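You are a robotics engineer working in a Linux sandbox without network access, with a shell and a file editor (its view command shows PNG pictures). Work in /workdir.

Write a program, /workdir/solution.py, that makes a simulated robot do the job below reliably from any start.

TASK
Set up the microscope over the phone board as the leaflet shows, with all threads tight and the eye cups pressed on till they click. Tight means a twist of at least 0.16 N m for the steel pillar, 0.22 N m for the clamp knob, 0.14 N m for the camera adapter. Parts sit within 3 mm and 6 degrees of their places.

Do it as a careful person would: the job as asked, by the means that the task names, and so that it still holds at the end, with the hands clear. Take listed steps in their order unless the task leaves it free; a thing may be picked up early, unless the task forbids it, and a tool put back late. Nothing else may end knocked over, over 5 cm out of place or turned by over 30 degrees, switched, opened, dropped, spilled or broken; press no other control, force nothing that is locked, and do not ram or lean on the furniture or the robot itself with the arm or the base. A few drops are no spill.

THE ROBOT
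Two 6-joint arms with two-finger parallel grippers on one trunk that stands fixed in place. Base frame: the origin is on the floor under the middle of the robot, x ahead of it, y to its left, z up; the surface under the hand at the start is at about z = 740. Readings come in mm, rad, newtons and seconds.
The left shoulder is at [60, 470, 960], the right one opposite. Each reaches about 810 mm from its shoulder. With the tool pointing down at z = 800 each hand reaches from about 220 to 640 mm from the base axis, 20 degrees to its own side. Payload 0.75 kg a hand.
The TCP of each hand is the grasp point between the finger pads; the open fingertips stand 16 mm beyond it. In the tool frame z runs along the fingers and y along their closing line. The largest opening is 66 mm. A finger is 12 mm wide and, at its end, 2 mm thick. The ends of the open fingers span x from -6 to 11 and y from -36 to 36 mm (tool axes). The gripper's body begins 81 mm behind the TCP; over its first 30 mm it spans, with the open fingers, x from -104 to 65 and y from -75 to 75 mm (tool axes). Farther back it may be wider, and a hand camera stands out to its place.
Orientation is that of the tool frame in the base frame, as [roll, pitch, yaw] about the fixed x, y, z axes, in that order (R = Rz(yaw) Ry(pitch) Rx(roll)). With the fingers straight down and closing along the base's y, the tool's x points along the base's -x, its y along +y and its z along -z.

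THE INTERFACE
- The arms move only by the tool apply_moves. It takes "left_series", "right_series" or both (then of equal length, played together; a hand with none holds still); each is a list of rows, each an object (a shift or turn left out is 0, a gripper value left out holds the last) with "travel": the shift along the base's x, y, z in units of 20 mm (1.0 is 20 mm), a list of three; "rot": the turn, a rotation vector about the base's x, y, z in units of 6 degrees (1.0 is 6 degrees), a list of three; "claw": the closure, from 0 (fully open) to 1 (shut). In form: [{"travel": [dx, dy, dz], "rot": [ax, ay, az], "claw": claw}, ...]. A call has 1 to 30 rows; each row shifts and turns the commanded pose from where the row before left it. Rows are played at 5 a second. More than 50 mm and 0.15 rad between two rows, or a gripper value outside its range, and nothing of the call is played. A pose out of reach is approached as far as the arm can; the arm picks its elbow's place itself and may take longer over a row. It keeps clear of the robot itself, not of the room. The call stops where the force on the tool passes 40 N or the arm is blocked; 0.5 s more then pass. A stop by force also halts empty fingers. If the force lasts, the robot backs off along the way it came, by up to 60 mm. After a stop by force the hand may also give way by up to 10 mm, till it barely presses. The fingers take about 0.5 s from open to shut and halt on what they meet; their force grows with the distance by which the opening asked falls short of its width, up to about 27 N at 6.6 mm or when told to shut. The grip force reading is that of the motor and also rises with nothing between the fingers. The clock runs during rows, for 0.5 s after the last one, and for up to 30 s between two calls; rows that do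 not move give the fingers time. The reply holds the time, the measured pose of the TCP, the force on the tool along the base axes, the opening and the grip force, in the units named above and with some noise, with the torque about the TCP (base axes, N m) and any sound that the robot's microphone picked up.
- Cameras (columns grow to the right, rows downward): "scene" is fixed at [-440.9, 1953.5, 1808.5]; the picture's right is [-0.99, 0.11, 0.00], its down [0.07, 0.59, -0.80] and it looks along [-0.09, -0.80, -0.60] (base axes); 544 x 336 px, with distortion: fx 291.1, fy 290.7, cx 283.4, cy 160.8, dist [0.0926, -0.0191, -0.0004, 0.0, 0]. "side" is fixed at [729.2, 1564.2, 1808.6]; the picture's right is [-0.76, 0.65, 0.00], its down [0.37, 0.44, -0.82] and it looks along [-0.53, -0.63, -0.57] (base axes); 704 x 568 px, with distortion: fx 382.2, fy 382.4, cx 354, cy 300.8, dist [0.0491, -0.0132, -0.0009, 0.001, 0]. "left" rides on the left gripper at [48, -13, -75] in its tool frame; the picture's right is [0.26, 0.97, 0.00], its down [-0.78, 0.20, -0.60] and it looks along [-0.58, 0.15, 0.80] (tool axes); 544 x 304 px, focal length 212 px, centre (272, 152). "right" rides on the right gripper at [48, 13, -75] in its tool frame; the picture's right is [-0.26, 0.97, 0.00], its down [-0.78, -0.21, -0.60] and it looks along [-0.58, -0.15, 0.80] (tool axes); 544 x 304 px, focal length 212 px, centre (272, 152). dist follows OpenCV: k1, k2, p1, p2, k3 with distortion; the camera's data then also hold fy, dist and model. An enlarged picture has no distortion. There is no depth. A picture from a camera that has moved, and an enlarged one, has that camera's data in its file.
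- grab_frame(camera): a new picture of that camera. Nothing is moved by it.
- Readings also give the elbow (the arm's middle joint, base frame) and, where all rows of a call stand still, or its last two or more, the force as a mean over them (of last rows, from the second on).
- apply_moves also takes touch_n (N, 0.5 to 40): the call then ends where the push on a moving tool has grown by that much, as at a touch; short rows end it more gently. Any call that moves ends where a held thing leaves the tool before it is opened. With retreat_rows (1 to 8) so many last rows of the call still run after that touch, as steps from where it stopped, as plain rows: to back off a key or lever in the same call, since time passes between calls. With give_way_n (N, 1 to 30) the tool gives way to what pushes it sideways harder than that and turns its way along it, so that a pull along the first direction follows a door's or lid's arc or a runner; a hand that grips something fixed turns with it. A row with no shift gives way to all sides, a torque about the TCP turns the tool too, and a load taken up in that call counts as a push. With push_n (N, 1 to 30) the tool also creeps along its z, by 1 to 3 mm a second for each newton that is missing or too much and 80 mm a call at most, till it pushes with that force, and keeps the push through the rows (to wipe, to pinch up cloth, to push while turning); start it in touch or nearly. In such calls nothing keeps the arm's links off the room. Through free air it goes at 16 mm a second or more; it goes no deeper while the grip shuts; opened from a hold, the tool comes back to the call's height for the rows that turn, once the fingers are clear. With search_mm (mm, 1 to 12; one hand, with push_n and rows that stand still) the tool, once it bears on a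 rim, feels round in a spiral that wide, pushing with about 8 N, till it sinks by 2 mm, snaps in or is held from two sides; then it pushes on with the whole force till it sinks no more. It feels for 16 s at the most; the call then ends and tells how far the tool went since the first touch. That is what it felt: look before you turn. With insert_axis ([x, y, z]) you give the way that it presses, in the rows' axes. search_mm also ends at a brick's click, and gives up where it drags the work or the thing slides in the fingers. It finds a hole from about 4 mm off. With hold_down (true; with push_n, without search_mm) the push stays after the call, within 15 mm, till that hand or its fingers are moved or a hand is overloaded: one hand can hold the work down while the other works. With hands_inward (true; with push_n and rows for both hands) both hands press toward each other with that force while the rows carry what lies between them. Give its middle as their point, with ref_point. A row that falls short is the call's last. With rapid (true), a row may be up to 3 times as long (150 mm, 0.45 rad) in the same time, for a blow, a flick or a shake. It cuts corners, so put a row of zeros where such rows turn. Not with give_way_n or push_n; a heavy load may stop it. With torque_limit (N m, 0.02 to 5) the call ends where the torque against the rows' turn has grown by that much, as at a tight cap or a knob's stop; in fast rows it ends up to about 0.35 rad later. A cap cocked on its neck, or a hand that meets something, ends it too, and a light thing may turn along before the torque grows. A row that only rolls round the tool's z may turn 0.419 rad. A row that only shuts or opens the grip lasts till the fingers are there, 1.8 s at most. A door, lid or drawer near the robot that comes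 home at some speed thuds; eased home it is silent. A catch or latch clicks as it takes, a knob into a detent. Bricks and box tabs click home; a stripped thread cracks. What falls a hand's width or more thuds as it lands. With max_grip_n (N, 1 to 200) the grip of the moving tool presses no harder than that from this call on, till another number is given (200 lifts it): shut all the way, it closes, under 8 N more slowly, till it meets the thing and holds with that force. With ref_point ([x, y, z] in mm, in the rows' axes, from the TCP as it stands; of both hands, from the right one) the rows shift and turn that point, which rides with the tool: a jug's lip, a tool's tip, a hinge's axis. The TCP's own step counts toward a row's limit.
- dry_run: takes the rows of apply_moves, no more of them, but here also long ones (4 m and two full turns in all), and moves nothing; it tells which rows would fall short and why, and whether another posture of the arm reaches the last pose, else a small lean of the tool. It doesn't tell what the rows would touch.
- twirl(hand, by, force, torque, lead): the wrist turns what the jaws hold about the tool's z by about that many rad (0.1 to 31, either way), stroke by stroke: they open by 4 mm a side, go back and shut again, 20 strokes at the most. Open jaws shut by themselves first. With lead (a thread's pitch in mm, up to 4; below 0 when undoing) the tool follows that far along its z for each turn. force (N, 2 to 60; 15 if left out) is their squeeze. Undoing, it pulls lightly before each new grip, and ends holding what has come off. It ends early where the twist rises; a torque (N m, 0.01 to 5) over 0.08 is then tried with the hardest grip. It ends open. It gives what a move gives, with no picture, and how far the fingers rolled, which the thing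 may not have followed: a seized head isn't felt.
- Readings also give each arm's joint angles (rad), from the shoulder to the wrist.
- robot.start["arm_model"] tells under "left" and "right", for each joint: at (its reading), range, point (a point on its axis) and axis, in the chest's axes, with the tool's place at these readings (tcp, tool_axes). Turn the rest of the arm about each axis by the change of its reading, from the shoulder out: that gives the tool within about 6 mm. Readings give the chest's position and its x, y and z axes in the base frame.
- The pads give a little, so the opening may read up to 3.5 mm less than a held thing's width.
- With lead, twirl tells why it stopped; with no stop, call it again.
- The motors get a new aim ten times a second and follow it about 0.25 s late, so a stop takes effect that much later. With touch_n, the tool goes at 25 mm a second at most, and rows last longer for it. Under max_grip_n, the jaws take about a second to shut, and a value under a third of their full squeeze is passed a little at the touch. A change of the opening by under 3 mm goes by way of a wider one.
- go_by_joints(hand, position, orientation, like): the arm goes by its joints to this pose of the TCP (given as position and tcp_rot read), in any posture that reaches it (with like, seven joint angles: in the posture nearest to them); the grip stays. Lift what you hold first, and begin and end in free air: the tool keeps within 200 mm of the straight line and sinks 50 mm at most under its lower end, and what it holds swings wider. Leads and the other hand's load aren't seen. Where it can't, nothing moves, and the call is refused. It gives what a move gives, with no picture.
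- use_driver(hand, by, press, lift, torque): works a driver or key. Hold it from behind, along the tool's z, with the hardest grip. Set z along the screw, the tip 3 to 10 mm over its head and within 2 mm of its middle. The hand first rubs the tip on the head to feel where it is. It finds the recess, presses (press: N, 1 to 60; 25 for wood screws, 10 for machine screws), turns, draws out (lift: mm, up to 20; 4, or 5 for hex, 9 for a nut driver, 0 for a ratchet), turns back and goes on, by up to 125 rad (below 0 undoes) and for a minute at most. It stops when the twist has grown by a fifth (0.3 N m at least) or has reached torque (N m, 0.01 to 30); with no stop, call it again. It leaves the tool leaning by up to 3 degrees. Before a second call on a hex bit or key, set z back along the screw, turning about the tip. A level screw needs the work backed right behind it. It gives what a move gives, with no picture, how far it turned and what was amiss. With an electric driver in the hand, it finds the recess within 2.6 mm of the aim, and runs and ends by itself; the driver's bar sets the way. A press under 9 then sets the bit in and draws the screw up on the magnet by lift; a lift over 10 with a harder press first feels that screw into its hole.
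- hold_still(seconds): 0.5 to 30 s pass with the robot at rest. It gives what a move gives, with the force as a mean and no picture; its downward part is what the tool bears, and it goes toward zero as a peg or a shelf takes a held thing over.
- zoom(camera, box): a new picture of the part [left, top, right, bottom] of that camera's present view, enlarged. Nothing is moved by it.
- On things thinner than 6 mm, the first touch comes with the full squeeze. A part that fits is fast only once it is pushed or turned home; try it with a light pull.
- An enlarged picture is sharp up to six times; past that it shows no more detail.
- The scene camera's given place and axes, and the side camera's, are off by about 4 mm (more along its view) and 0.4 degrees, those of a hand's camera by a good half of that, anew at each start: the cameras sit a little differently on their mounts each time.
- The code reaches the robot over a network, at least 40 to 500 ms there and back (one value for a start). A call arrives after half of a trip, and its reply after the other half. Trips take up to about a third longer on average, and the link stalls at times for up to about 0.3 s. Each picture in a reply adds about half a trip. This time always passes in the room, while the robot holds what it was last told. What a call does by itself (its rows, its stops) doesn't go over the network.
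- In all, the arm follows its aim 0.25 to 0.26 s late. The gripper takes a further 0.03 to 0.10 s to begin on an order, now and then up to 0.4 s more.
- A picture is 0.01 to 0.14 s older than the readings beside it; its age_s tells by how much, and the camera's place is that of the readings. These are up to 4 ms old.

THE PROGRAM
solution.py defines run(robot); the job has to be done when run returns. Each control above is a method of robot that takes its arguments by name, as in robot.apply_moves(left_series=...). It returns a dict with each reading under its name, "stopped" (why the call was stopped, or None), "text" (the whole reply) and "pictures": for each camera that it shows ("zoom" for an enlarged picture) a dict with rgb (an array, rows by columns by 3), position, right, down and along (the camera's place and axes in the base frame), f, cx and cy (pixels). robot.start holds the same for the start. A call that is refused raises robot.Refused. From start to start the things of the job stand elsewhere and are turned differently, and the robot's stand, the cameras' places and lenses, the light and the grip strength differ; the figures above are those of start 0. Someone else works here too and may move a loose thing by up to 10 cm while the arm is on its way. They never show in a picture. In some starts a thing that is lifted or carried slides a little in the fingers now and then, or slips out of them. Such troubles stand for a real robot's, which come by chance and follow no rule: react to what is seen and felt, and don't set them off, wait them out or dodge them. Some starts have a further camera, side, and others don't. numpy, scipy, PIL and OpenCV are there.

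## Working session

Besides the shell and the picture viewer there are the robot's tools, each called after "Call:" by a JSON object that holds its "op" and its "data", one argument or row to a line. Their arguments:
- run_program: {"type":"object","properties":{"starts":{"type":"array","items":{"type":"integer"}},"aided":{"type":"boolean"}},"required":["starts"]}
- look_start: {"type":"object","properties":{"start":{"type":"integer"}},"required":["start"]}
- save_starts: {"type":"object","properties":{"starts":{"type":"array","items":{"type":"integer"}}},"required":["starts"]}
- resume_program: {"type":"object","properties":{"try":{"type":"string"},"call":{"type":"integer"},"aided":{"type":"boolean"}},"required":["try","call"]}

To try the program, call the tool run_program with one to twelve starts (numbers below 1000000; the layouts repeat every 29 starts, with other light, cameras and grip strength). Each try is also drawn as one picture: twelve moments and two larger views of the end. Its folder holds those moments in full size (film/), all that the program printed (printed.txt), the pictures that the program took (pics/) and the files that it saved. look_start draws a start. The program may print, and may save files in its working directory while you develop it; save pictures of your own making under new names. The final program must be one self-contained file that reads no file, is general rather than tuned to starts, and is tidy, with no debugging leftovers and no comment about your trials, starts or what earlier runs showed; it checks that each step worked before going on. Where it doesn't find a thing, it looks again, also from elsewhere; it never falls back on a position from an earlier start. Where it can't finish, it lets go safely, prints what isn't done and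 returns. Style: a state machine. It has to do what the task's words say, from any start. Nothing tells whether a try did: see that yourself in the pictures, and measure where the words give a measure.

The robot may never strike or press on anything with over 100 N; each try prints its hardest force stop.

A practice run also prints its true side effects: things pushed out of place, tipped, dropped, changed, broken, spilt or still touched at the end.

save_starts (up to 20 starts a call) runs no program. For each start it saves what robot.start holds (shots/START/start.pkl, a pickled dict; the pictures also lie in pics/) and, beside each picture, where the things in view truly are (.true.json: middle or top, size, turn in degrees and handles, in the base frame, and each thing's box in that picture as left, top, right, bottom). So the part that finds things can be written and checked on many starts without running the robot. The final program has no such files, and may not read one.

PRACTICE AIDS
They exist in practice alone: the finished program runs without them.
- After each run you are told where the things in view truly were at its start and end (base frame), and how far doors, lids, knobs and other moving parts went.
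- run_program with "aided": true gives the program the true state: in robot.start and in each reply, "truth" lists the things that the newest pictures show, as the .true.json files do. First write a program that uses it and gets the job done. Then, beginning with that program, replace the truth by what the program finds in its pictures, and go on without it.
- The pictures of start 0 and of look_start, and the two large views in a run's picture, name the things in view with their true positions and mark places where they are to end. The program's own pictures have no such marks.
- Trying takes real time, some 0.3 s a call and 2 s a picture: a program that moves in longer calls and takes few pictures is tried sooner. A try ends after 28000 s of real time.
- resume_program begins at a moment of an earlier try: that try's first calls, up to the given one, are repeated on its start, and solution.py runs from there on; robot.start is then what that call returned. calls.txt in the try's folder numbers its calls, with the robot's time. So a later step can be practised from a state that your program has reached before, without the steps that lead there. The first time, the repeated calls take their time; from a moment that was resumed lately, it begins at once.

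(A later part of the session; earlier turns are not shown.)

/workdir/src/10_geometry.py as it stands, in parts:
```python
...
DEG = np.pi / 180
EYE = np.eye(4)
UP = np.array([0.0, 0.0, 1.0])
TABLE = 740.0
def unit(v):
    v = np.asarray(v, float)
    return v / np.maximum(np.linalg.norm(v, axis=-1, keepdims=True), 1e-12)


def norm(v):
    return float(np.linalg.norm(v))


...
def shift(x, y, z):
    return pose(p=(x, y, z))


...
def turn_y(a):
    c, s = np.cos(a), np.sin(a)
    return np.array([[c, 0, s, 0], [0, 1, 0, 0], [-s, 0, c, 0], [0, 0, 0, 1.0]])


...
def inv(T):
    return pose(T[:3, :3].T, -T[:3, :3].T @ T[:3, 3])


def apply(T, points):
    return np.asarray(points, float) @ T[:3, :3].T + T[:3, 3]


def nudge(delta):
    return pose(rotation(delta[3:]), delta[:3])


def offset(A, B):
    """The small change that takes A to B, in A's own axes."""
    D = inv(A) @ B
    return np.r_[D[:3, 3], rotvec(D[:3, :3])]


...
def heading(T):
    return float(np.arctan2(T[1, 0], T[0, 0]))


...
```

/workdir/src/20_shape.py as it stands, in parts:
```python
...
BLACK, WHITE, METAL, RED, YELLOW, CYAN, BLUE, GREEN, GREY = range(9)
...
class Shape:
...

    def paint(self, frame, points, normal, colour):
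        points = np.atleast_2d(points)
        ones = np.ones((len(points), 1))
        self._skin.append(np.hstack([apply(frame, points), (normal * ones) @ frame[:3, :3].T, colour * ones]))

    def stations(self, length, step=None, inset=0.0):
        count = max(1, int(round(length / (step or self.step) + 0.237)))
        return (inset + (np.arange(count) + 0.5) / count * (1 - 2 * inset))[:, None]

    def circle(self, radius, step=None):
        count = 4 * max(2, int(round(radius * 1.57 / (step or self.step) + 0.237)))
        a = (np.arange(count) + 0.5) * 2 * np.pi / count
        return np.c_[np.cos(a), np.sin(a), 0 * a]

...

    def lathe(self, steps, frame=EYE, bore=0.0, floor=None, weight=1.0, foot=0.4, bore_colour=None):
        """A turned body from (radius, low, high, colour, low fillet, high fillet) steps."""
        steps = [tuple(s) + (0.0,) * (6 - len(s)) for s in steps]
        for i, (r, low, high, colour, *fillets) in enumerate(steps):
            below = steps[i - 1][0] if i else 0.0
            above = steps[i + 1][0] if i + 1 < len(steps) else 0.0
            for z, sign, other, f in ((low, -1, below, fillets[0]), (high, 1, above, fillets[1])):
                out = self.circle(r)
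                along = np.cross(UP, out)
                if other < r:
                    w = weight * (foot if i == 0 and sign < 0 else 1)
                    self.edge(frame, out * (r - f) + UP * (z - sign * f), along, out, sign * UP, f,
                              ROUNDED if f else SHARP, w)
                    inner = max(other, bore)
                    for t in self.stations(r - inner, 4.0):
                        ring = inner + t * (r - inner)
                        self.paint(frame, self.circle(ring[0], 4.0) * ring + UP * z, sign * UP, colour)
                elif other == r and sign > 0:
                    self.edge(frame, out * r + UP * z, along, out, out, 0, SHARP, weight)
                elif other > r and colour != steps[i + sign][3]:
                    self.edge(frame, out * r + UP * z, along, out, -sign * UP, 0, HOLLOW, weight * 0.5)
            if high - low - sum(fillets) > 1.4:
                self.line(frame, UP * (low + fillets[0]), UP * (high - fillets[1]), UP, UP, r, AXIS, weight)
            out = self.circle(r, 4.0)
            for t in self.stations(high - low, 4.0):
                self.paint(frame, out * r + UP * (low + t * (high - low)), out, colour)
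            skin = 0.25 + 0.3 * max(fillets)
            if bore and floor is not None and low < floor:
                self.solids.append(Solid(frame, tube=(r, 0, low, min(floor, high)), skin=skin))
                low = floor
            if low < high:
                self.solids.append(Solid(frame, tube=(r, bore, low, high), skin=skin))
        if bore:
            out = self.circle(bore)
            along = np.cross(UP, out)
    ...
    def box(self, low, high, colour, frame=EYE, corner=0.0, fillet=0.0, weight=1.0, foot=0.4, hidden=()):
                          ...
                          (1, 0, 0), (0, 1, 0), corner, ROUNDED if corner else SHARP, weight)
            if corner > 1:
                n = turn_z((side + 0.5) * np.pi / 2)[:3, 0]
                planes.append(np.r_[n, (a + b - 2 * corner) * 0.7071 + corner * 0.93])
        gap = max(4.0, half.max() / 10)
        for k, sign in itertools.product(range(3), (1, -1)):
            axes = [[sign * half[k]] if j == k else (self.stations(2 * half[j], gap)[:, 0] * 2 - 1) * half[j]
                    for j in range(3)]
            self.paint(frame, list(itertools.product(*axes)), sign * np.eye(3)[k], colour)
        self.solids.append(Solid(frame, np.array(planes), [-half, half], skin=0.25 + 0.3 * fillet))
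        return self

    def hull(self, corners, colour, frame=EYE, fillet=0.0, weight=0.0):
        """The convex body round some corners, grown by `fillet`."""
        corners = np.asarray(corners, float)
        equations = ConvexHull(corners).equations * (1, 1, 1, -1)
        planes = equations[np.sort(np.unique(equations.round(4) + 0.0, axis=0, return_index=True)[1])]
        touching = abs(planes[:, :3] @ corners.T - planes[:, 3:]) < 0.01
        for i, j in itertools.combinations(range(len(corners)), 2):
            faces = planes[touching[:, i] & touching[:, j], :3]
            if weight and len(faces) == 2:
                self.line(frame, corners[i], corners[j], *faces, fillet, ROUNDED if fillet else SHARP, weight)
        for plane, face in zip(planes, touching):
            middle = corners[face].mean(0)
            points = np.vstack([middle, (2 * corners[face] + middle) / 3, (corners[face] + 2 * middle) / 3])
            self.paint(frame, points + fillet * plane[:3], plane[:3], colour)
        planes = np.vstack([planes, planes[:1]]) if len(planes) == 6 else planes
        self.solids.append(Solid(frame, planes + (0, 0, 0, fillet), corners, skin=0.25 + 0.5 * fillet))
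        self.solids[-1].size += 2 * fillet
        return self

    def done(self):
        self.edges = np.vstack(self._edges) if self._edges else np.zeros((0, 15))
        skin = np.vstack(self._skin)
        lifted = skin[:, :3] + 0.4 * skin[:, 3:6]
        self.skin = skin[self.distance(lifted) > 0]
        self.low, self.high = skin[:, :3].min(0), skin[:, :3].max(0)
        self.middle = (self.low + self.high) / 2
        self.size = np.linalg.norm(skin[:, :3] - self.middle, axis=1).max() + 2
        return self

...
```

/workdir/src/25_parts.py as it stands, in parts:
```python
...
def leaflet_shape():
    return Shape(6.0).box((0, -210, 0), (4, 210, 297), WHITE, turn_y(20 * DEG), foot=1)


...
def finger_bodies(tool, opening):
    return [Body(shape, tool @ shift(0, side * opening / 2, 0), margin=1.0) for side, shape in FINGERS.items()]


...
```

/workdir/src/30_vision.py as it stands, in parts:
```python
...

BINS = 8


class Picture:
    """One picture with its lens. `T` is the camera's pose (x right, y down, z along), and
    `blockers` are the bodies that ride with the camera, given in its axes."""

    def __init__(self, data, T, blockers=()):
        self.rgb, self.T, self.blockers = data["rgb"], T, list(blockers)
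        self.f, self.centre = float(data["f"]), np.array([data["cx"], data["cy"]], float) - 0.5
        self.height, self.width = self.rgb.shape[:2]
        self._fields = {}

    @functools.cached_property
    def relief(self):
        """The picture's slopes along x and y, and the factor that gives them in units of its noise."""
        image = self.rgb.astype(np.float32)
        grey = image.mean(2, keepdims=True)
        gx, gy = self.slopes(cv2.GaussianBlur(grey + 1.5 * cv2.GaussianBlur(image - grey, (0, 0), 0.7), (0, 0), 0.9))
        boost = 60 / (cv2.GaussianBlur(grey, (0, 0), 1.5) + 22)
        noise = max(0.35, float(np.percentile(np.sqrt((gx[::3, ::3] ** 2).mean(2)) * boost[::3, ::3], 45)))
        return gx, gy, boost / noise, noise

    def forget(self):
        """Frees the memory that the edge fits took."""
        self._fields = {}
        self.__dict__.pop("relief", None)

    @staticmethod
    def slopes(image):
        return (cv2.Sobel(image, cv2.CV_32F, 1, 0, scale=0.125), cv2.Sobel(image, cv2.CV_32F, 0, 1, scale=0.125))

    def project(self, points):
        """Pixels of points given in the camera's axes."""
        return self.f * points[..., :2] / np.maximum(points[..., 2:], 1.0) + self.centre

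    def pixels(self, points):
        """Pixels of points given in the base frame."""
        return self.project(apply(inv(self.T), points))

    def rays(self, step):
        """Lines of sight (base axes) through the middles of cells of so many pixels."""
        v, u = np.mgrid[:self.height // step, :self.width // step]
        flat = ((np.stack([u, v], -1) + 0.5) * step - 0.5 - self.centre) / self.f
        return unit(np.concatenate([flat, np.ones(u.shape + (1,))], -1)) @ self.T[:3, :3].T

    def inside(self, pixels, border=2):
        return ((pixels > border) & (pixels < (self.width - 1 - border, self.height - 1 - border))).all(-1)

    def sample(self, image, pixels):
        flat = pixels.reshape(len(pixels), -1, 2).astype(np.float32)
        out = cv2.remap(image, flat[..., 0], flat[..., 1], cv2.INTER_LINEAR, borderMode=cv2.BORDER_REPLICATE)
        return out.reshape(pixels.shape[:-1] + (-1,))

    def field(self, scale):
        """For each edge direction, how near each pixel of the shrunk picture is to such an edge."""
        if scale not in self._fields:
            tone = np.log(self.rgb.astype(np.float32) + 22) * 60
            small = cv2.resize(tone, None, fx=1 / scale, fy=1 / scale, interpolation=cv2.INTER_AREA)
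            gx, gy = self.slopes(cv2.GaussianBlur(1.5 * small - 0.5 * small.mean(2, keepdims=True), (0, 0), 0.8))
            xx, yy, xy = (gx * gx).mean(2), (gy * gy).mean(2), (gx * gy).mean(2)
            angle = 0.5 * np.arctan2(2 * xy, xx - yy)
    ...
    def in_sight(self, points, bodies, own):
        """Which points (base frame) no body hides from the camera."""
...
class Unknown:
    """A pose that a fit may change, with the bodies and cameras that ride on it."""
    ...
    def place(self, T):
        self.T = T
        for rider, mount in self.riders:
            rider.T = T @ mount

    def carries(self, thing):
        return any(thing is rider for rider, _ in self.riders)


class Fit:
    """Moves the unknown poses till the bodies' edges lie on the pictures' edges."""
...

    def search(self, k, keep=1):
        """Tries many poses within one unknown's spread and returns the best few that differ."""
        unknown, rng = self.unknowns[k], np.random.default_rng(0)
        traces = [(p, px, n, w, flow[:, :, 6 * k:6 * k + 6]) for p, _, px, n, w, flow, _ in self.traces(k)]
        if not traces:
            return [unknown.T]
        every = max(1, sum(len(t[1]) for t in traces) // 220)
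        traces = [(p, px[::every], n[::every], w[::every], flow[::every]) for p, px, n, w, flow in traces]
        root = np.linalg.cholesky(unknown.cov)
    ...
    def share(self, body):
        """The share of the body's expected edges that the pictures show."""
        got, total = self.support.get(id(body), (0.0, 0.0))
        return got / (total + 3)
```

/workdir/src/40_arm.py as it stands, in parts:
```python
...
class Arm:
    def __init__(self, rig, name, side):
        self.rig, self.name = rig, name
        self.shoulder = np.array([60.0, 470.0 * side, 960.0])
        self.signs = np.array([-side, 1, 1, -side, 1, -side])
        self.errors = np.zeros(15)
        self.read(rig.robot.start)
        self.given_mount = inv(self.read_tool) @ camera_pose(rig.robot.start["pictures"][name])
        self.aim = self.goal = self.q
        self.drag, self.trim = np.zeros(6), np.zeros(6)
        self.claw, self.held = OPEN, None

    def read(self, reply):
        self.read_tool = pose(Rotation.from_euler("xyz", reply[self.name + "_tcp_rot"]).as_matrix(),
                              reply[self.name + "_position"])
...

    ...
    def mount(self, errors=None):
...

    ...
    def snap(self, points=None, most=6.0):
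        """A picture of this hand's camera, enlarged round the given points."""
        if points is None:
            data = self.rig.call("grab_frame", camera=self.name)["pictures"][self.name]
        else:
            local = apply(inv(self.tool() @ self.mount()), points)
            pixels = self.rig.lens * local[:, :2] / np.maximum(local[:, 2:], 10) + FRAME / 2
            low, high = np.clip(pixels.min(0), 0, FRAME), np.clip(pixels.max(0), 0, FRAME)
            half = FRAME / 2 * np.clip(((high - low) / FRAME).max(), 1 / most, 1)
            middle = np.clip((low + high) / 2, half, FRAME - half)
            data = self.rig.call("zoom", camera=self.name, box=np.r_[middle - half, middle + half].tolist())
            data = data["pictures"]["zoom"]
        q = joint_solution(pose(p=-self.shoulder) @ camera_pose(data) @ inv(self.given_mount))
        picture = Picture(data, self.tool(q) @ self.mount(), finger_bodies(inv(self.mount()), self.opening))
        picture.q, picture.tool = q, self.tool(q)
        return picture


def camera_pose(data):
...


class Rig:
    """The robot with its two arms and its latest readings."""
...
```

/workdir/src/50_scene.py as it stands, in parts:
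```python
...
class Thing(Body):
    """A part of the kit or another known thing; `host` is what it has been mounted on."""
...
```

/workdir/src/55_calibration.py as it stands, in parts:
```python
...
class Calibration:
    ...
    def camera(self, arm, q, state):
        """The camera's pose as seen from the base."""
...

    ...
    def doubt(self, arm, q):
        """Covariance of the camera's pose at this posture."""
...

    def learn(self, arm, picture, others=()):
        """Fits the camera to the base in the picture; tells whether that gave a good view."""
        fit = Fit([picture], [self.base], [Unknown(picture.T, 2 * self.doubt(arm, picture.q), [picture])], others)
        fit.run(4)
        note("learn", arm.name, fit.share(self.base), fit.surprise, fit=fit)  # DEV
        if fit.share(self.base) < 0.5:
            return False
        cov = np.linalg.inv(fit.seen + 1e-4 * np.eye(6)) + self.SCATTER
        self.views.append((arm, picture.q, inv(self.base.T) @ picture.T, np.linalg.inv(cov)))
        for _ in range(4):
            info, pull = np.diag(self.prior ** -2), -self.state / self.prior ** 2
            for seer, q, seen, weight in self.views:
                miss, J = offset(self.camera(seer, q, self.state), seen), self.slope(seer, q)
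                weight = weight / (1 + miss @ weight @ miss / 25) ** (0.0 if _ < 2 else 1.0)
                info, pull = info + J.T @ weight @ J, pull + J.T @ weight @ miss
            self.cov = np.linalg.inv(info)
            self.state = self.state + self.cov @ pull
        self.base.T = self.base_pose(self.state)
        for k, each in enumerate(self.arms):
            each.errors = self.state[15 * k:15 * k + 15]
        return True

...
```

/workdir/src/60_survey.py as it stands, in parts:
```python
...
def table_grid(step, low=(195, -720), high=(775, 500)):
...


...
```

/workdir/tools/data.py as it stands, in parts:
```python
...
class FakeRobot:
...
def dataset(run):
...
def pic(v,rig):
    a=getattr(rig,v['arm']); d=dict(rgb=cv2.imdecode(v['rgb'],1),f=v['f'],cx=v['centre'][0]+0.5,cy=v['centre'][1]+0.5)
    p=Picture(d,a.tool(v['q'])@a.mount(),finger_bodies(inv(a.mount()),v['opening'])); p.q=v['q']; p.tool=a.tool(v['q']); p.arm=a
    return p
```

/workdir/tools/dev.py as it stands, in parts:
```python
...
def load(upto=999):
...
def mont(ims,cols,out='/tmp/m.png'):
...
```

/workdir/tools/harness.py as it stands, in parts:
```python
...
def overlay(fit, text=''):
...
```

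View /tmp/m.png

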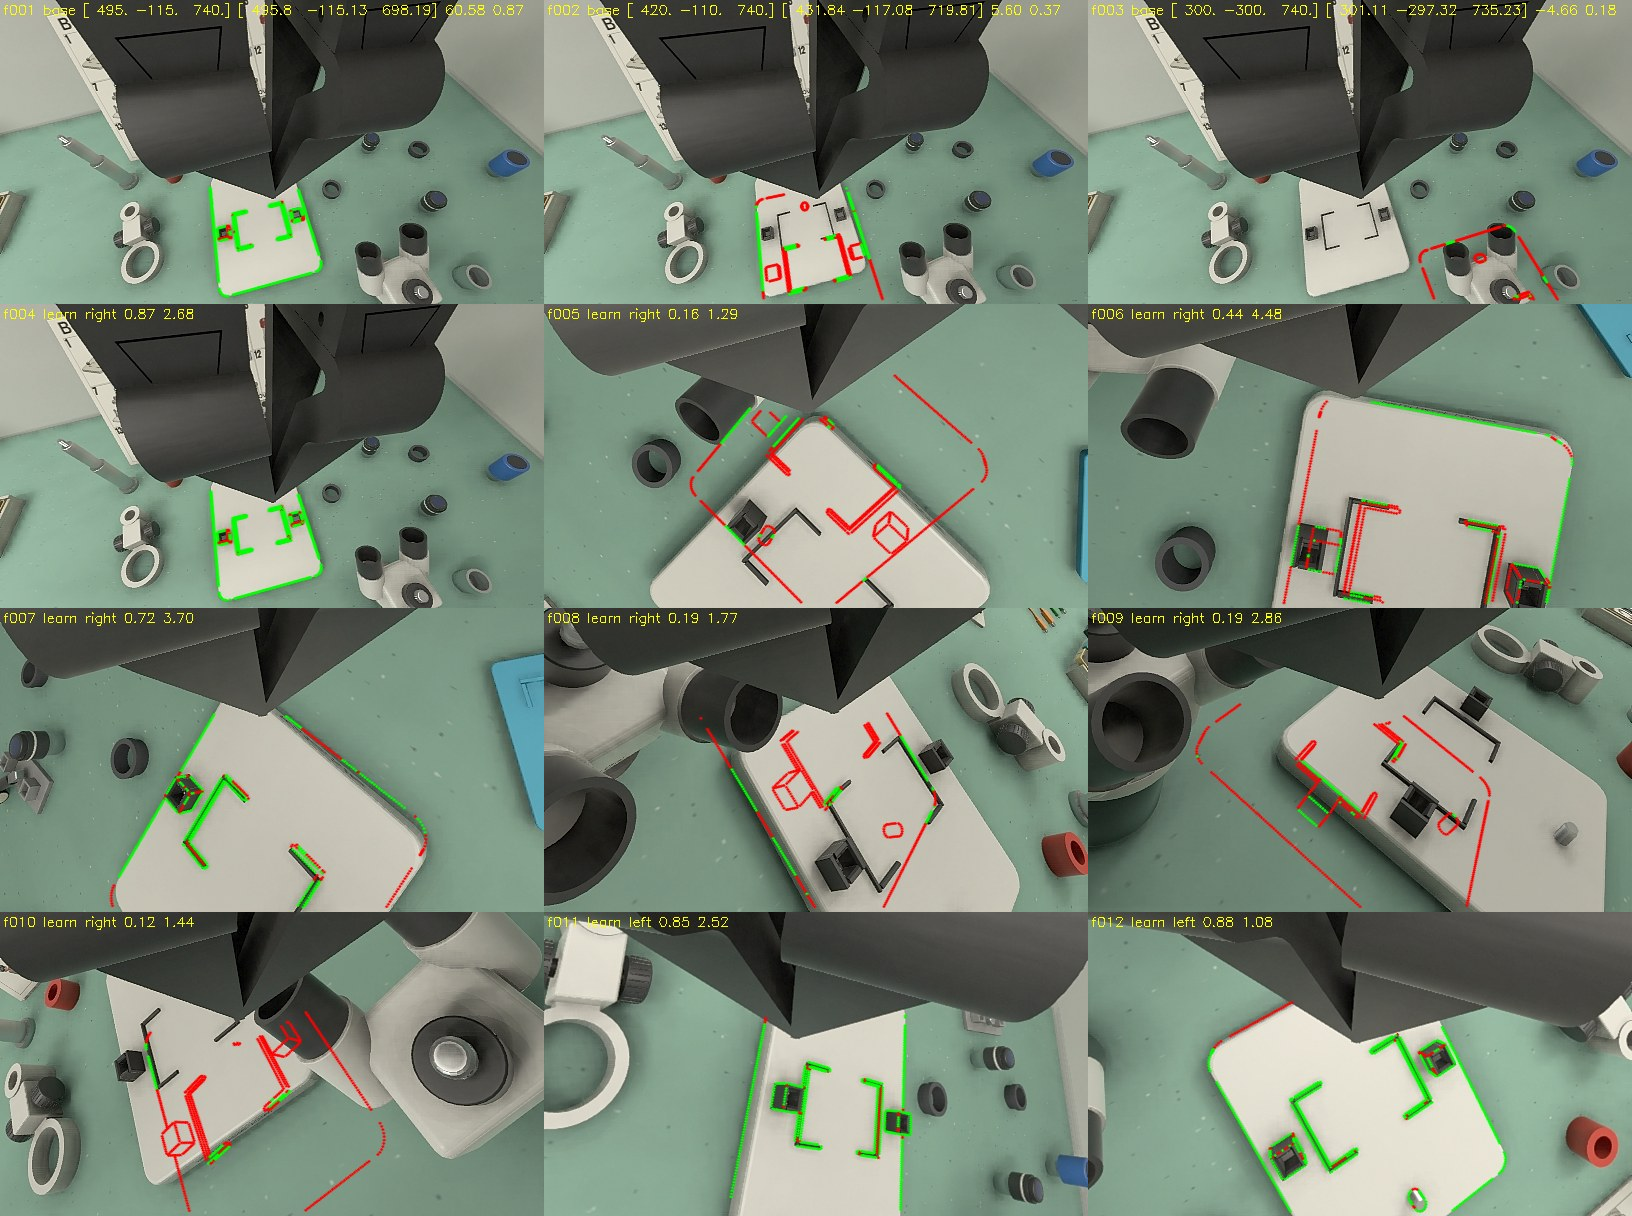

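```bash
cd /workdir; python3 - <<'E'
import sys; sys.path.insert(0,'tools')
from dev import *
ims=[]
for s in (1,4,7,9,12,16):
    d=pickle.load(open(f'shots/{s}/start.pkl','rb')); ims.append(d['pictures']['right' if s%2 else 'left']['rgb'][::-1,::-1,::-1])
mont(ims,3)
E
```

```text
(no output)
```

View /tmp/m.png

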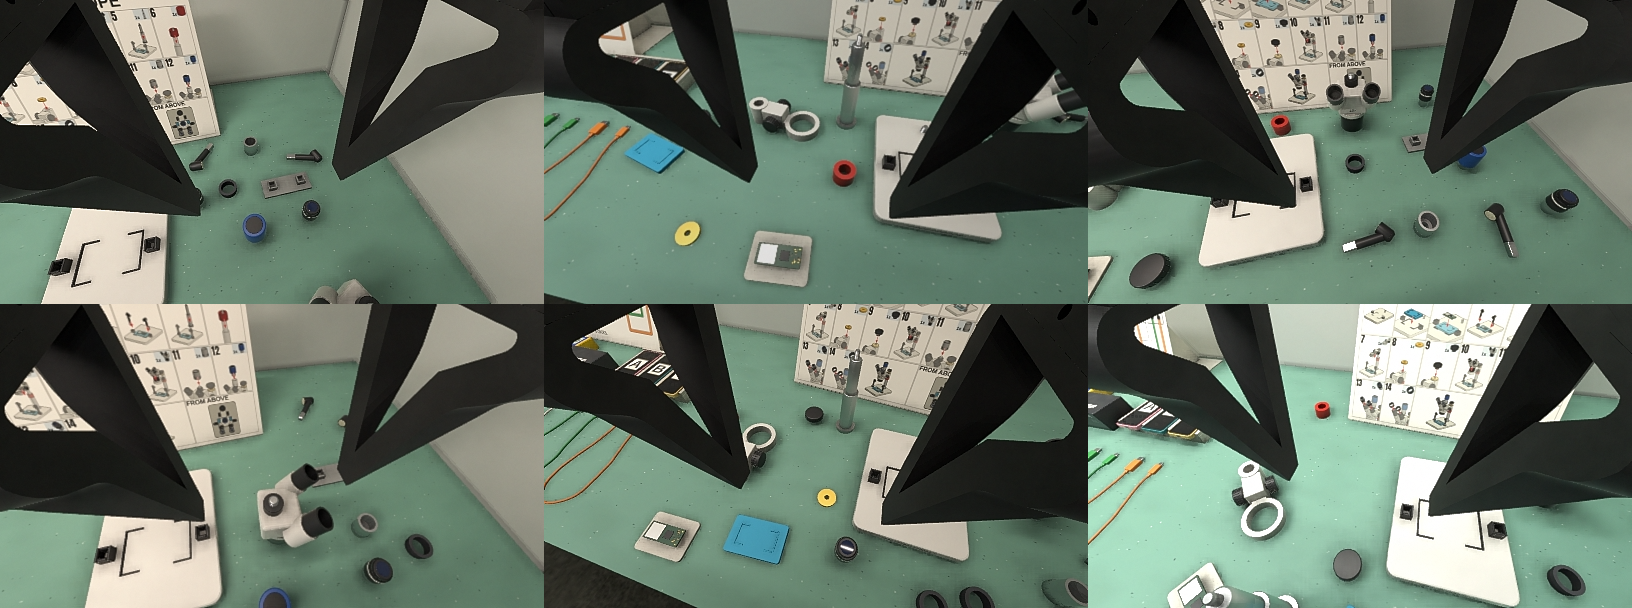

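```bash
cd /workdir; python3 - <<'E'
import re
p='src/20_shape.py'; s=open(p).read()
s=s.replace('''    def paint(self, frame, points, normal, colour):
        points = np.atleast_2d(points)
        ones = np.ones((len(points), 1))
        self._skin.append(np.hstack([apply(frame, points), (normal * ones) @ frame[:3, :3].T, colour * ones]))
''','''    def paint(self, frame, points, normal, colour, area):
        points = np.atleast_2d(points)
        ones = np.ones((len(points), 1))
        self._skin.append(np.hstack([apply(frame, points), (normal * ones) @ frame[:3, :3].T, colour * ones,
                                     area / len(points) * ones]))
''')
s=s.replace("floor=None, weight=1.0, foot=0.4, bore_colour=None):","floor=None, weight=1.0, foot=0.4):")
s=s.replace('''                    for t in self.stations(r - inner, 4.0):
                        ring = inner + t * (r - inner)
                        self.paint(frame, self.circle(ring[0], 4.0) * ring + UP * z, sign * UP, colour)
''','''                    rings = inner + self.stations(r - inner, 4.0)[:, 0] * (r - inner)
                    for ring in rings:
                        self.paint(frame, self.circle(ring, 4.0) * ring + UP * z, sign * UP, colour,
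                                   2 * np.pi * ring * (r - inner) / len(rings))
''')
s=s.replace('''            out = self.circle(r, 4.0)
            for t in self.stations(high - low, 4.0):
                self.paint(frame, out * r + UP * (low + t * (high - low)), out, colour)
''','''            out, levels = self.circle(r, 4.0), low + self.stations(high - low, 4.0)[:, 0] * (high - low)
            for z in levels:
                band = 2 * np.pi * (high - low) / len(levels)
                self.paint(frame, out * r + UP * z, out, colour, band * r)
                if bore and z > max(steps[-1][2] - 1.5 * bore, -np.inf if floor is None else floor):
                    self.paint(frame, out * bore + UP * z, -out, colour, band * bore)
''')
s=s.replace('''sign * np.eye(3)[k], colour)
''','''sign * np.eye(3)[k], colour,
                       4 * half.prod() / half[k])
''')
s=s.replace('''            self.paint(frame, points + fillet * plane[:3], plane[:3], colour)
''','''            area = ConvexHull(np.vstack([corners[face], corners[face] + plane[:3]])).volume
            self.paint(frame, points + fillet * plane[:3], plane[:3], colour, area)
''')
s=s.replace('''        self.low, self.high = skin''','''        areas = np.cumsum(self.skin[:, 7])
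        self.patches = self.skin[np.searchsorted(areas, (np.arange(200) + 0.5) / 200 * areas[-1])]
        self.patches[:, 7] = areas[-1] / 200
        self.low, self.high = skin''')
open(p,'w').write(s)
p='src/25_parts.py'; s=open(p).read()
s=s.replace("turn_y(20 * DEG)","turn_y(27.5 * DEG)")
open(p,'w').write(s)

p='src/10_geometry.py'; s=open(p).read()
s=s.replace('''def offset(A, B):''','''def nudges(deltas):
    T = np.tile(EYE, (len(deltas), 1, 1))
    T[:, :3, :3], T[:, :3, 3] = Rotation.from_rotvec(deltas[:, 3:]).as_matrix(), deltas[:, :3]
    return T


def offset(A, B):''')
open(p,'w').write(s)

p='src/30_vision.py'; s=open(p).read()
s=s.replace('''BINS = 8

''','''BINS = 8

# How the materials look beside the table top, on a log scale:
# (share, brightness, redness, blueness, and the spread of each).
TABLE_LOOK = [(0.85, 0, 0, 0, 0.15, 0.04, 0.035), (0.15, -0.45, 0.02, 0, 0.3, 0.05, 0.04)]
LOOKS = {
    BLACK: [(0.6, -0.8, 0.25, 0.1, 0.4, 0.07, 0.06), (0.4, -1.1, 0.1, 0.03, 0.3, 0.09, 0.06)],
    WHITE: [(0.65, 0.48, 0.27, 0.07, 0.17, 0.06, 0.06), (0.35, -0.1, 0.2, 0.06, 0.35, 0.08, 0.06)],
    METAL: [(0.4, -0.42, 0.04, 0.02, 0.22, 0.07, 0.05), (0.6, 0.05, 0.24, 0.1, 0.45, 0.08, 0.06)],
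    RED: [(1.0, -0.7, 1.15, -0.03, 0.35, 0.3, 0.15)],
    YELLOW: [(1.0, 0.2, 0.27, -0.5, 0.35, 0.15, 0.22)],
    CYAN: [(1.0, 0.0, -0.52, 0.3, 0.25, 0.2, 0.09)],
    BLUE: [(1.0, -0.55, -0.3, 0.6, 0.35, 0.2, 0.2)],
    GREEN: [(0.7, -0.35, 0.1, -0.02, 0.25, 0.08, 0.07), (0.3, -0.2, 0.22, 0.02, 0.45, 0.1, 0.1)],
    GREY: [(1.0, -0.1, 0.25, 0.1, 0.3, 0.06, 0.05)],
}


def density(tones, look):
    return sum(row[0] / np.prod(row[4:]) * np.exp(-0.5 * (((tones - row[1:4]) / row[4:]) ** 2).sum(-1))
               for row in np.array(look, np.float32))

''')
s=s.replace('''    `blockers` are the bodies that ride with the camera, given in its axes."""

    def __init__(self, data, T, blockers=()):
        self.rgb, self.T, self.blockers = data["rgb"], T, list(blockers)
''','''    `blockers` are the bodies that ride with the camera, given in its axes. `tint` is the
    table's redness and blueness in this camera."""

    def __init__(self, data, T, blockers=(), tint=None):
        self.rgb, self.T, self.blockers, self.tint = data["rgb"], T, list(blockers), tint
''')
s=s.replace('''    def forget(self):''','''    @functools.cached_property
    def tones(self):
        """Brightness, redness and blueness on a log scale, at half size."""
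        v = np.log(cv2.resize(self.rgb.astype(np.float32), None, fx=0.5, fy=0.5, interpolation=cv2.INTER_AREA) + 8)
        return np.stack([v.mean(-1), v[..., 0] - v[..., 1], v[..., 2] - v[..., 1]], -1)

    @functools.cached_property
    def clear(self):
        """Which half-size pixels the fingers leave free."""
        rays = self.rays(4)
        free = self.in_sight(self.T[:3, 3] + 500 * rays.reshape(-1, 3), [], None).reshape(rays.shape[:2])
        return cv2.resize(cv2.erode(free.astype(np.uint8), np.ones((3, 3))), self.tones.shape[1::-1]) > 0

    @functools.cached_property
    def odds(self):
        """For each material, the log odds at each half-size pixel against the background."""
        tones, tint = self.tones[self.clear], self.tint
        for reach in (0.12, 0.08, 0.06):
            table = tones[np.linalg.norm(tones[:, 1:] - tint, axis=1) < reach]
            table = table if len(table) > 300 else tones * (1, 0, 0) + np.r_[0, self.tint]
            tint = np.median(table[:, 1:], axis=0)
        tones = self.tones - np.r_[np.percentile(table[:, 0], 60), tint].astype(np.float32)
        materials = np.array([density(tones, LOOKS[k]) for k in range(len(LOOKS))])
        background = 0.7 * density(tones, TABLE_LOOK) + 0.3 * materials.mean(0) + 0.05
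        odds = np.minimum(np.log(0.12 + 0.88 * (materials + 0.02) / background), 2.2) * self.clear
        return np.pad(odds, ((0, 0), (1, 1), (1, 1))).astype(np.float32)

    def likeness(self, shape, poses, odds=None):
        """For each pose, the evidence from the colours that the shape is there (per pixel of
        a plain picture)."""
        odds = self.odds if odds is None else odds
        T = (inv(self.T) @ poses).astype(np.float32)
        patches = shape.patches.astype(np.float32)
        x = T[:, :3, :3] @ patches[:, :3].T + T[:, :3, 3:]
        depth = np.maximum(x[:, 2], 20)
        area = np.maximum(-(T[:, :3, :3] @ patches[:, 3:6].T * x).sum(1), 0) * patches[:, 7] / depth ** 3
        u, v = (np.clip((self.f * x[:, k] / depth + self.centre[k] + 0.5) / 2 + 1, 0, odds.shape[2 - k] - 1).astype(int)
                for k in (0, 1))
        return (odds[patches[:, 6].astype(int), v, u] * area * (x[:, 2] > 20)).sum(1) * 200 ** 2

    def forget(self):''')
s=s.replace('''    def search(self, k, keep=1):''','''    def glance(self, k, rounds=10):
        """Brings a very unsure pose near by the colours alone."""
        unknown, rng = self.unknowns[k], np.random.default_rng(0)
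        root, mean, scatter = np.linalg.cholesky(unknown.cov), np.zeros(6), 1.7 * np.eye(6)
        for _ in range(rounds):
            z = rng.multivariate_normal(mean, scatter, 1200)
            moves = unknown.T @ nudges(z @ root.T) @ inv(unknown.T)
            score = np.zeros(len(z))
            for picture, body in itertools.product(self.pictures, self.bodies):
                if unknown.carries(body) != unknown.carries(picture):
                    way = moves if unknown.carries(body) else np.linalg.inv(moves)
                    score += picture.likeness(body.shape, way @ body.T)
            best = z[np.argsort(0.002 * abs(score.max()) * (z ** 2).sum(1) - score)[:60]]
            mean, scatter = best.mean(0), 1.5 * np.cov(best.T) + 1e-5 * np.eye(6)
        unknown.place(unknown.T @ nudge(root @ mean))
        unknown.cov = root @ (4 * scatter + 0.003 * np.eye(6)) @ root.T

    def search(self, k, keep=1):''')
open(p,'w').write(s)
E
cat > /tmp/t1.py <<'E'
import sys; sys.path.insert(0,'/workdir/tools')
from data import *
exec(open('/workdir/tools/harness.py').read().split('def fmt')[0])
def tint_of(p):
    cells = table_grid(8, (280, -450), (600, 350)).reshape(-1, 3)
    px=p.pixels(cells); good=p.inside(px)&p.in_sight(cells,[],None)
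    return np.median(p.sample(p.tones,px[good][:,None]/2),axis=(0,1))[1:]
run=sys.argv[1]
D,rig=dataset(run); n=int(run.split('start')[1])
for a in rig.arms:
    a.errors=np.zeros(15)
    d=rig.robot.start['pictures'][a.name]; a.tint=tint_of(Picture(d,camera_pose(d),finger_bodies(inv(a.mount()),66))); print(a.tint)
V=[v for v in D['views'] if v['tag'] in('first','cal')]
base=Thing('base',shift(*(D['base'][:2,3]+(20,-30)),TABLE)); cal=Calibration(rig,base); ims=[]
for v in V:
    p=pic(v,rig); p.tint=p.arm.tint; t=time.time()
    u=Unknown(p.T,cal.doubt(p.arm,p.q),[p]); f=Fit([p],[base],[u]); f.glance(0); t1=time.time()-t
    ims.append(overlay(f,'glance'))
    f.run(); ims.append(overlay(f,'%.2f %.1f'%(f.share(base),f.surprise))); print(t1,time.time()-t,f.share(base))
mont(ims,4)
E
OMP_NUM_THREADS=1 python3 /tmp/t1.py 014_start0
```

```text
[-0.27 -0.18]
[-0.26 -0.17]
0.08375239372253418 0.33765673637390137 0.854928033708347
0.08606362342834473 0.31090474128723145 0.7453058138483338
0.08588194847106934 0.30954813957214355 0.8667563095380293
0.08676743507385254 0.29802560806274414 0.8378680158610039
0.08857131004333496 0.33025264739990234 0.7673560021134945
0.09342360496520996 0.35562610626220703 0.8273959294651726
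0.08130288124084473 0.28172802925109863 0.8044111411276901
0.0908365249633789 0.31949734687805176 0.8143095486653075
0.08408069610595703 0.3208909034729004 0.8703648496370028
0.0813300609588623 0.30713963508605957 0.7814795603495754
0.08837008476257324 0.32346510887145996 0.7859746976409014
0.09304261207580566 0.3259453773498535 0.8409368246948886
```

View /tmp/m.png

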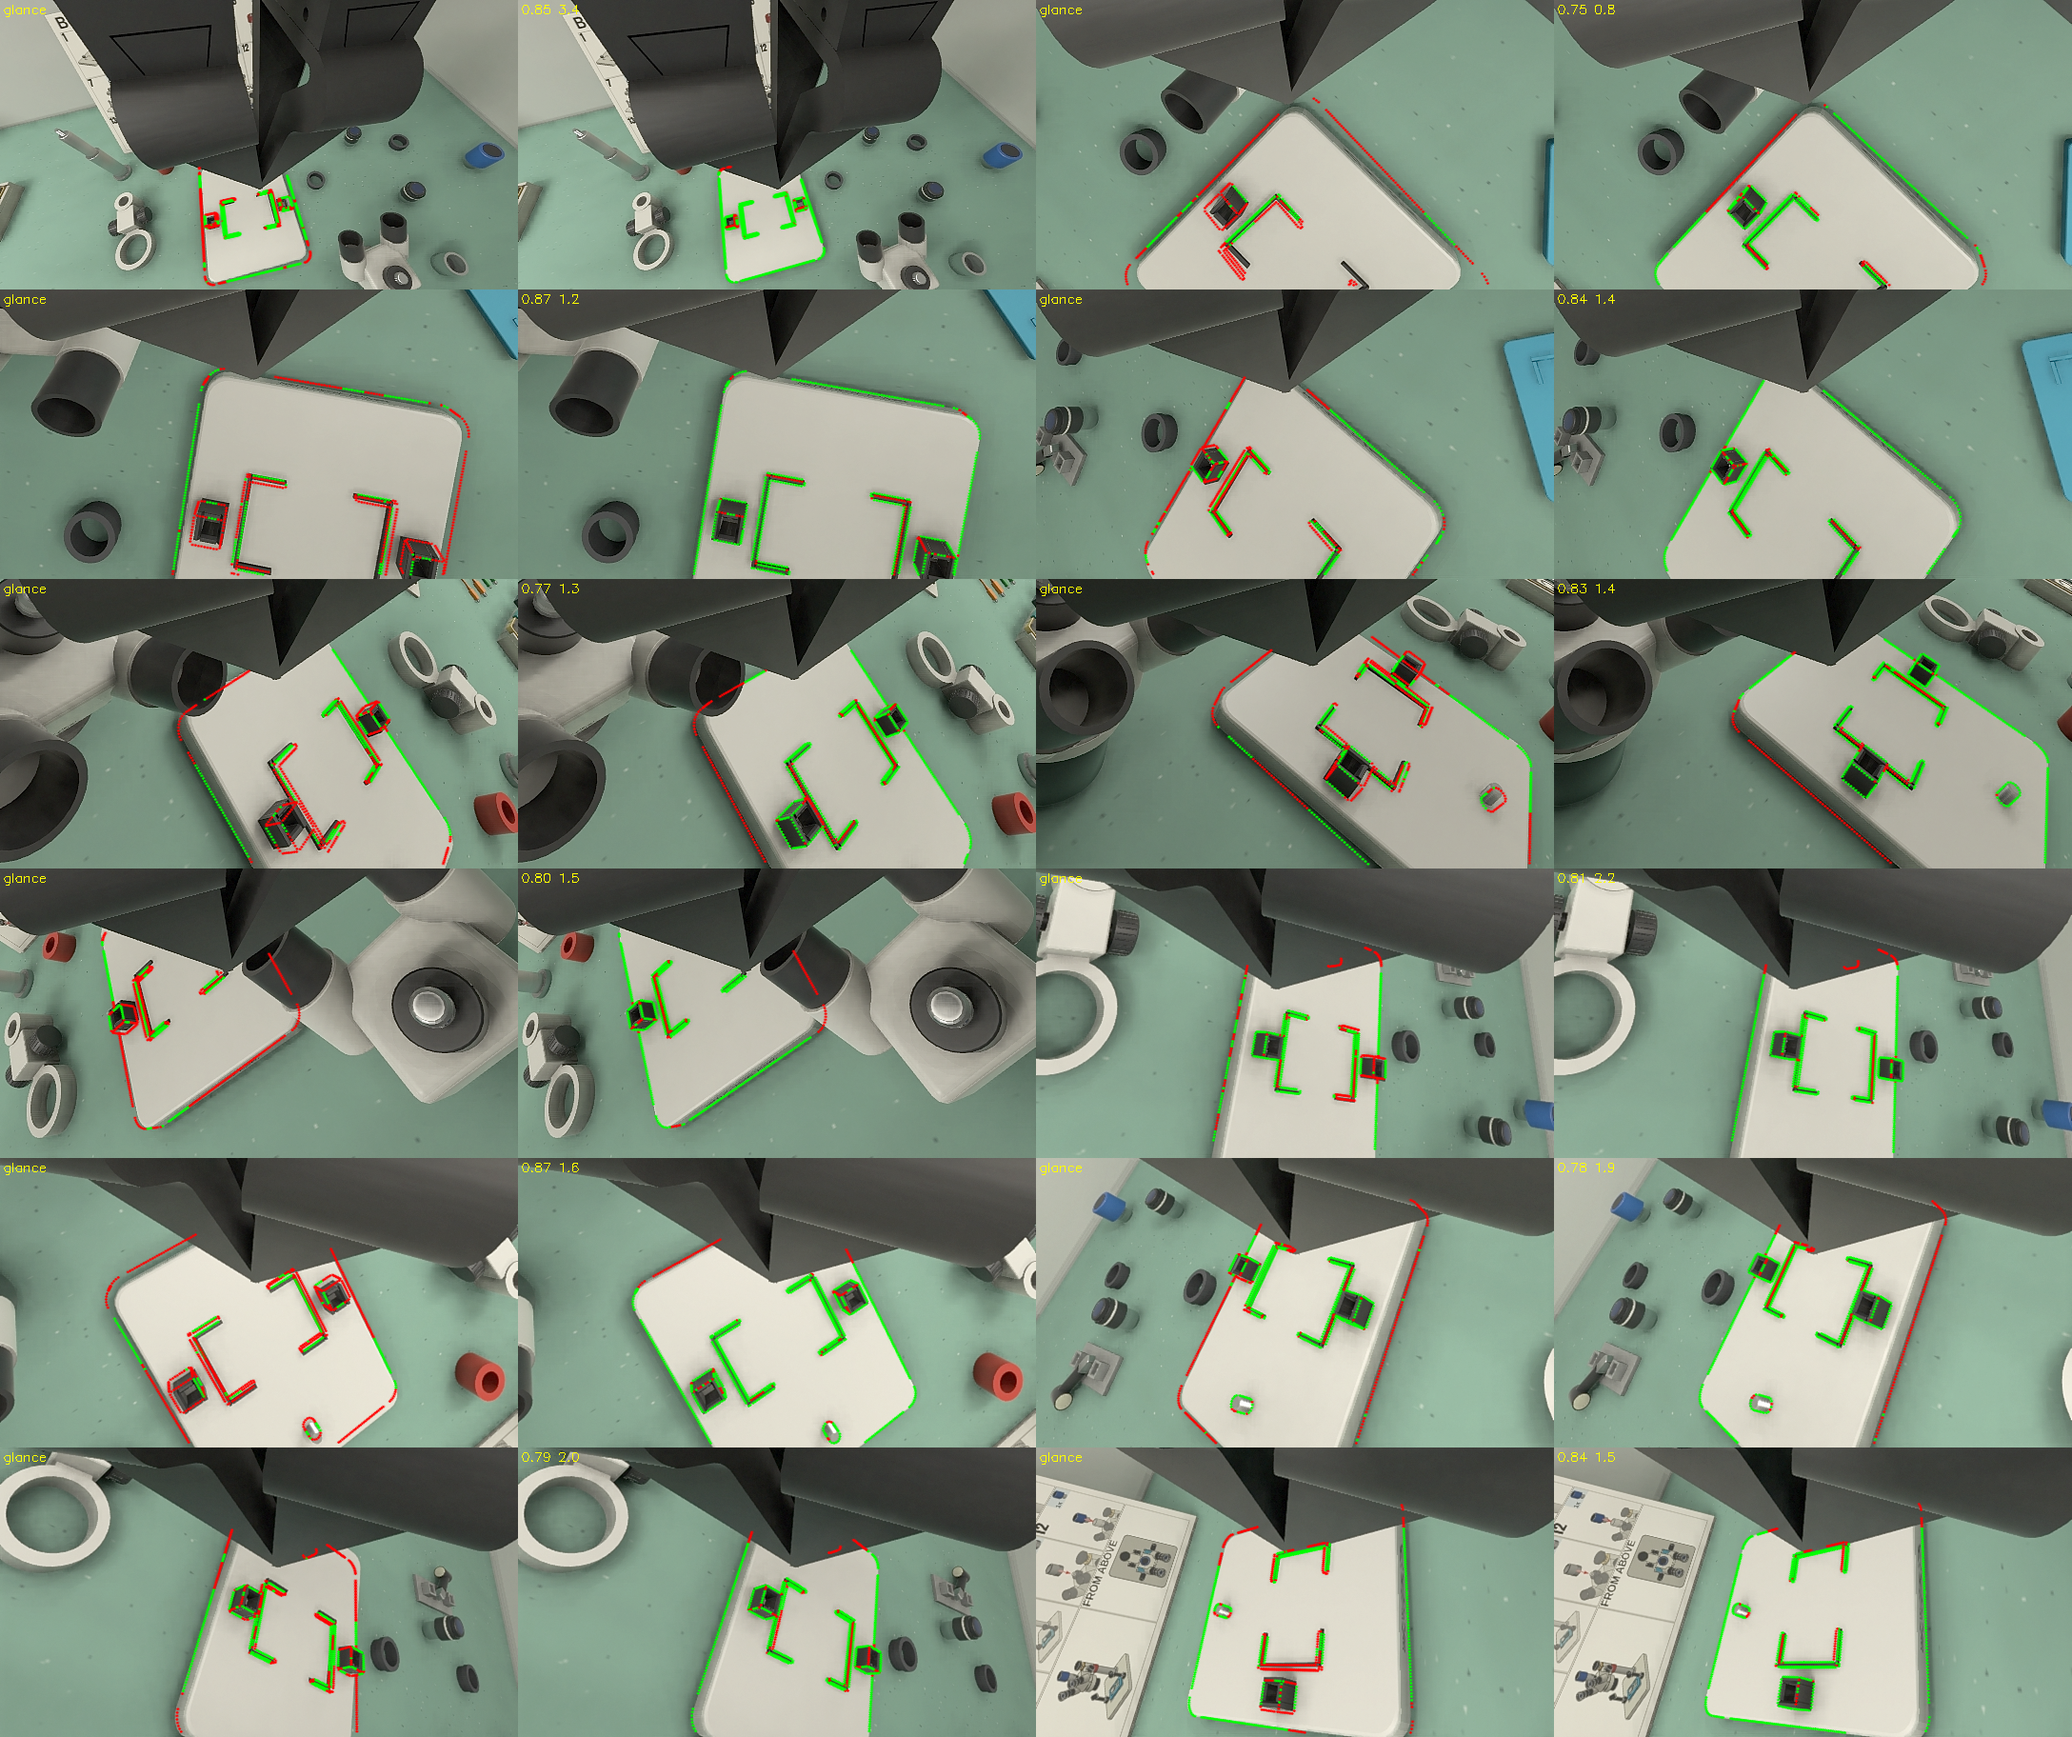

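```bash
cd /workdir; python3 - <<'E'
p='src/55_calibration.py'; s=open(p).read()
s=s.replace('''        fit.run(4)
''','''        if np.trace(fit.unknowns[0].cov[:3, :3]) > 60:
            fit.glance(0)
        fit.run(4)
''').replace("< 0.5:","< 0.62:")
s=s.replace('''        for _ in range(4):
            info''','''        for round_ in range(4):
            info''').replace("** (0.0 if _ < 2 else 1.0)","** (round_ >= 2)")
open(p,'w').write(s)
p='src/40_arm.py'; s=open(p).read()
s=s.replace('''        self.given_mount = inv(self.read_tool) @ camera_pose(rig.robot.start["pictures"][name])
''','''        first = rig.robot.start["pictures"][name]
        self.given_mount = inv(self.read_tool) @ camera_pose(first)
        self.tint = Picture(first, camera_pose(first), finger_bodies(inv(self.mount()), self.opening)).table_tint()
''')
s=s.replace("finger_bodies(inv(self.mount()), self.opening))\n        picture.q","finger_bodies(inv(self.mount()), self.opening), self.tint)\n        picture.q")
open(p,'w').write(s)
p='src/30_vision.py'; s=open(p).read()
s=s.replace('''    @functools.cached_property
    def odds(self):
        """For each material, the log odds at each half-size pixel against the background."""
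        tones, tint''','''    def table_tint(self):
        """The commonest redness and blueness among the pixels that look down at the table."""
        tints = self.tones[self.clear & (self.rays(2)[..., 2] < -0.7)][::7, 1:]
        some = tints[::max(1, len(tints) // 200)]
        near = np.linalg.norm(some[:, None] - tints, axis=2) < 0.06
        colourful = np.minimum(np.linalg.norm(some, axis=1), 0.2) ** 2
        return np.median(tints[near[np.argmax(near.sum(1) * colourful)]], axis=0)

    @functools.cached_property
    def odds(self):
        """For each material and, last, for the table: the log odds at each half-size pixel
        against the background."""
        tones, tint''')
s=s.replace('''        materials = np.array([density(tones, LOOKS[k]) for k in range(len(LOOKS))])
        background = 0.7 * density(tones, TABLE_LOOK) + 0.3 * materials.mean(0) + 0.05
''','''        materials = np.array([density(tones, look) for look in [LOOKS[k] for k in range(len(LOOKS))] + [TABLE_LOOK]])
        background = 0.7 * materials[-1] + 0.3 * materials[:-1].mean(0) + 0.05
''')
open(p,'w').write(s)
p='tools/data.py'; s=open(p).read()
s=s.replace("v['opening']));","v['opening']),a.tint);")
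s+='''
exec(open('/workdir/tools/harness.py').read().split('def fmt')[0])
'''
open(p,'w').write(s)
E
cat > /tmp/t2.py <<'E'
import sys; sys.path.insert(0,'/workdir/tools')
from data import *
for s in range(20):
    r=Rig(FakeRobot(s)); print(s,r.left.tint,r.right.tint,end='; ')
print()
for run in('014_start0','014_start13','014_start18'):
    D,rig=dataset(run)
    for a in rig.arms: a.errors=np.zeros(15)
    base=Thing('base',shift(*(D['base'][:2,3]+(20,-30)),TABLE)); cal=Calibration(rig,base)
    for v in D['views']:
        if v['tag'] in('first','cal'): p=pic(v,rig); print(int(cal.learn(p.arm,p)),end='')
    print(base.T[:2,3],heading(base.T)/DEG,[a.errors[:6]/DEG for a in rig.arms])
    D['errors']={a.name:a.errors for a in rig.arms}; D['base']=base.T
    pickle.dump(D,open(f'/workdir/runs/{run}/data.pkl','wb'))
ims=[]
for run in('014_start0','014_start13','014_start18'):
    D,rig=dataset(run); g=table_grid(2,(100,-800),(900,700)); out=np.zeros(g.shape); W=np.zeros(g.shape[:2])
    for v in D['views']:
        if v['tag']=='survey':
            p=pic(v,rig); px=p.pixels(g); ok=p.inside(px)&(p.sample(p.clear.astype(np.float32),px/2)[...,0]>0.9)&(apply(inv(p.T),g)[...,2]>0)
            w=ok*(-unit(g-p.T[:3,3])[...,2])**12; out+=w[...,None]*p.sample(p.rgb,px); W+=w
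    ims.append((out/(W[...,None]+1e-12))[::-1,::-1,::-1].astype(np.uint8))
mont(ims,2)
E
OMP_NUM_THREADS=1 python3 /tmp/t2.py
```

```text
0 [-0.27 -0.17] [-0.28 -0.19]; 1 [-0.3  -0.11] [-0.25 -0.17]; 2 [-0.26 -0.18] [-0.26 -0.19]; 3 [-0.2  -0.14] [-0.25 -0.19]; 4 [-0.26 -0.13] [-0.21 -0.16]; 5 [-0.25 -0.15] [-0.27 -0.17]; 6 [-0.23 -0.13] [-0.24 -0.17]; 7 [-0.27 -0.14] [-0.25 -0.16]; 8 [-0.3  -0.11] [-0.29 -0.15]; 9 [-0.22 -0.16] [-0.24 -0.17]; 10 [-0.18 -0.19] [-0.23 -0.18]; 11 [-0.28 -0.05] [-0.28 -0.14]; 12 [-0.24 -0.16] [-0.25 -0.17]; 13 [-0.21 -0.17] [-0.24 -0.17]; 14 [-0.22 -0.13] [-0.24 -0.14]; 15 [-0.24 -0.17] [-0.23 -0.18]; 16 [-0.27 -0.13] [-0.33 -0.14]; 17 [-0.22 -0.18] [-0.25 -0.17]; 18 [-0.22 -0.16] [-0.26 -0.16]; 19 [-0.25 -0.2 ] [-0.28 -0.21]; 
101101111111[518.35 -61.21] 0.34234063660599645 [array([ 0.39, -0.87,  0.33,  2.27, -2.1 , -0.54]), array([ 1.07, -0.27,  0.73, -2.34,  0.82, -4.6 ])]
111111111111[522.74 -64.  ] 0.07655899403880594 [array([-0.62,  0.08, -0.35,  2.58, -0.95,  2.56]), array([-0.13,  0.18, -0.57,  0.3 , -0.3 ,  0.8 ])]
111111111111[ 462.47 -114.37] -0.023830522320676943 [array([-2.  , -0.06, -0.15,  4.69,  3.12, -2.46]), array([ 0.22, -0.09, -0.2 , -1.66,  0.77,  2.82])]
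```

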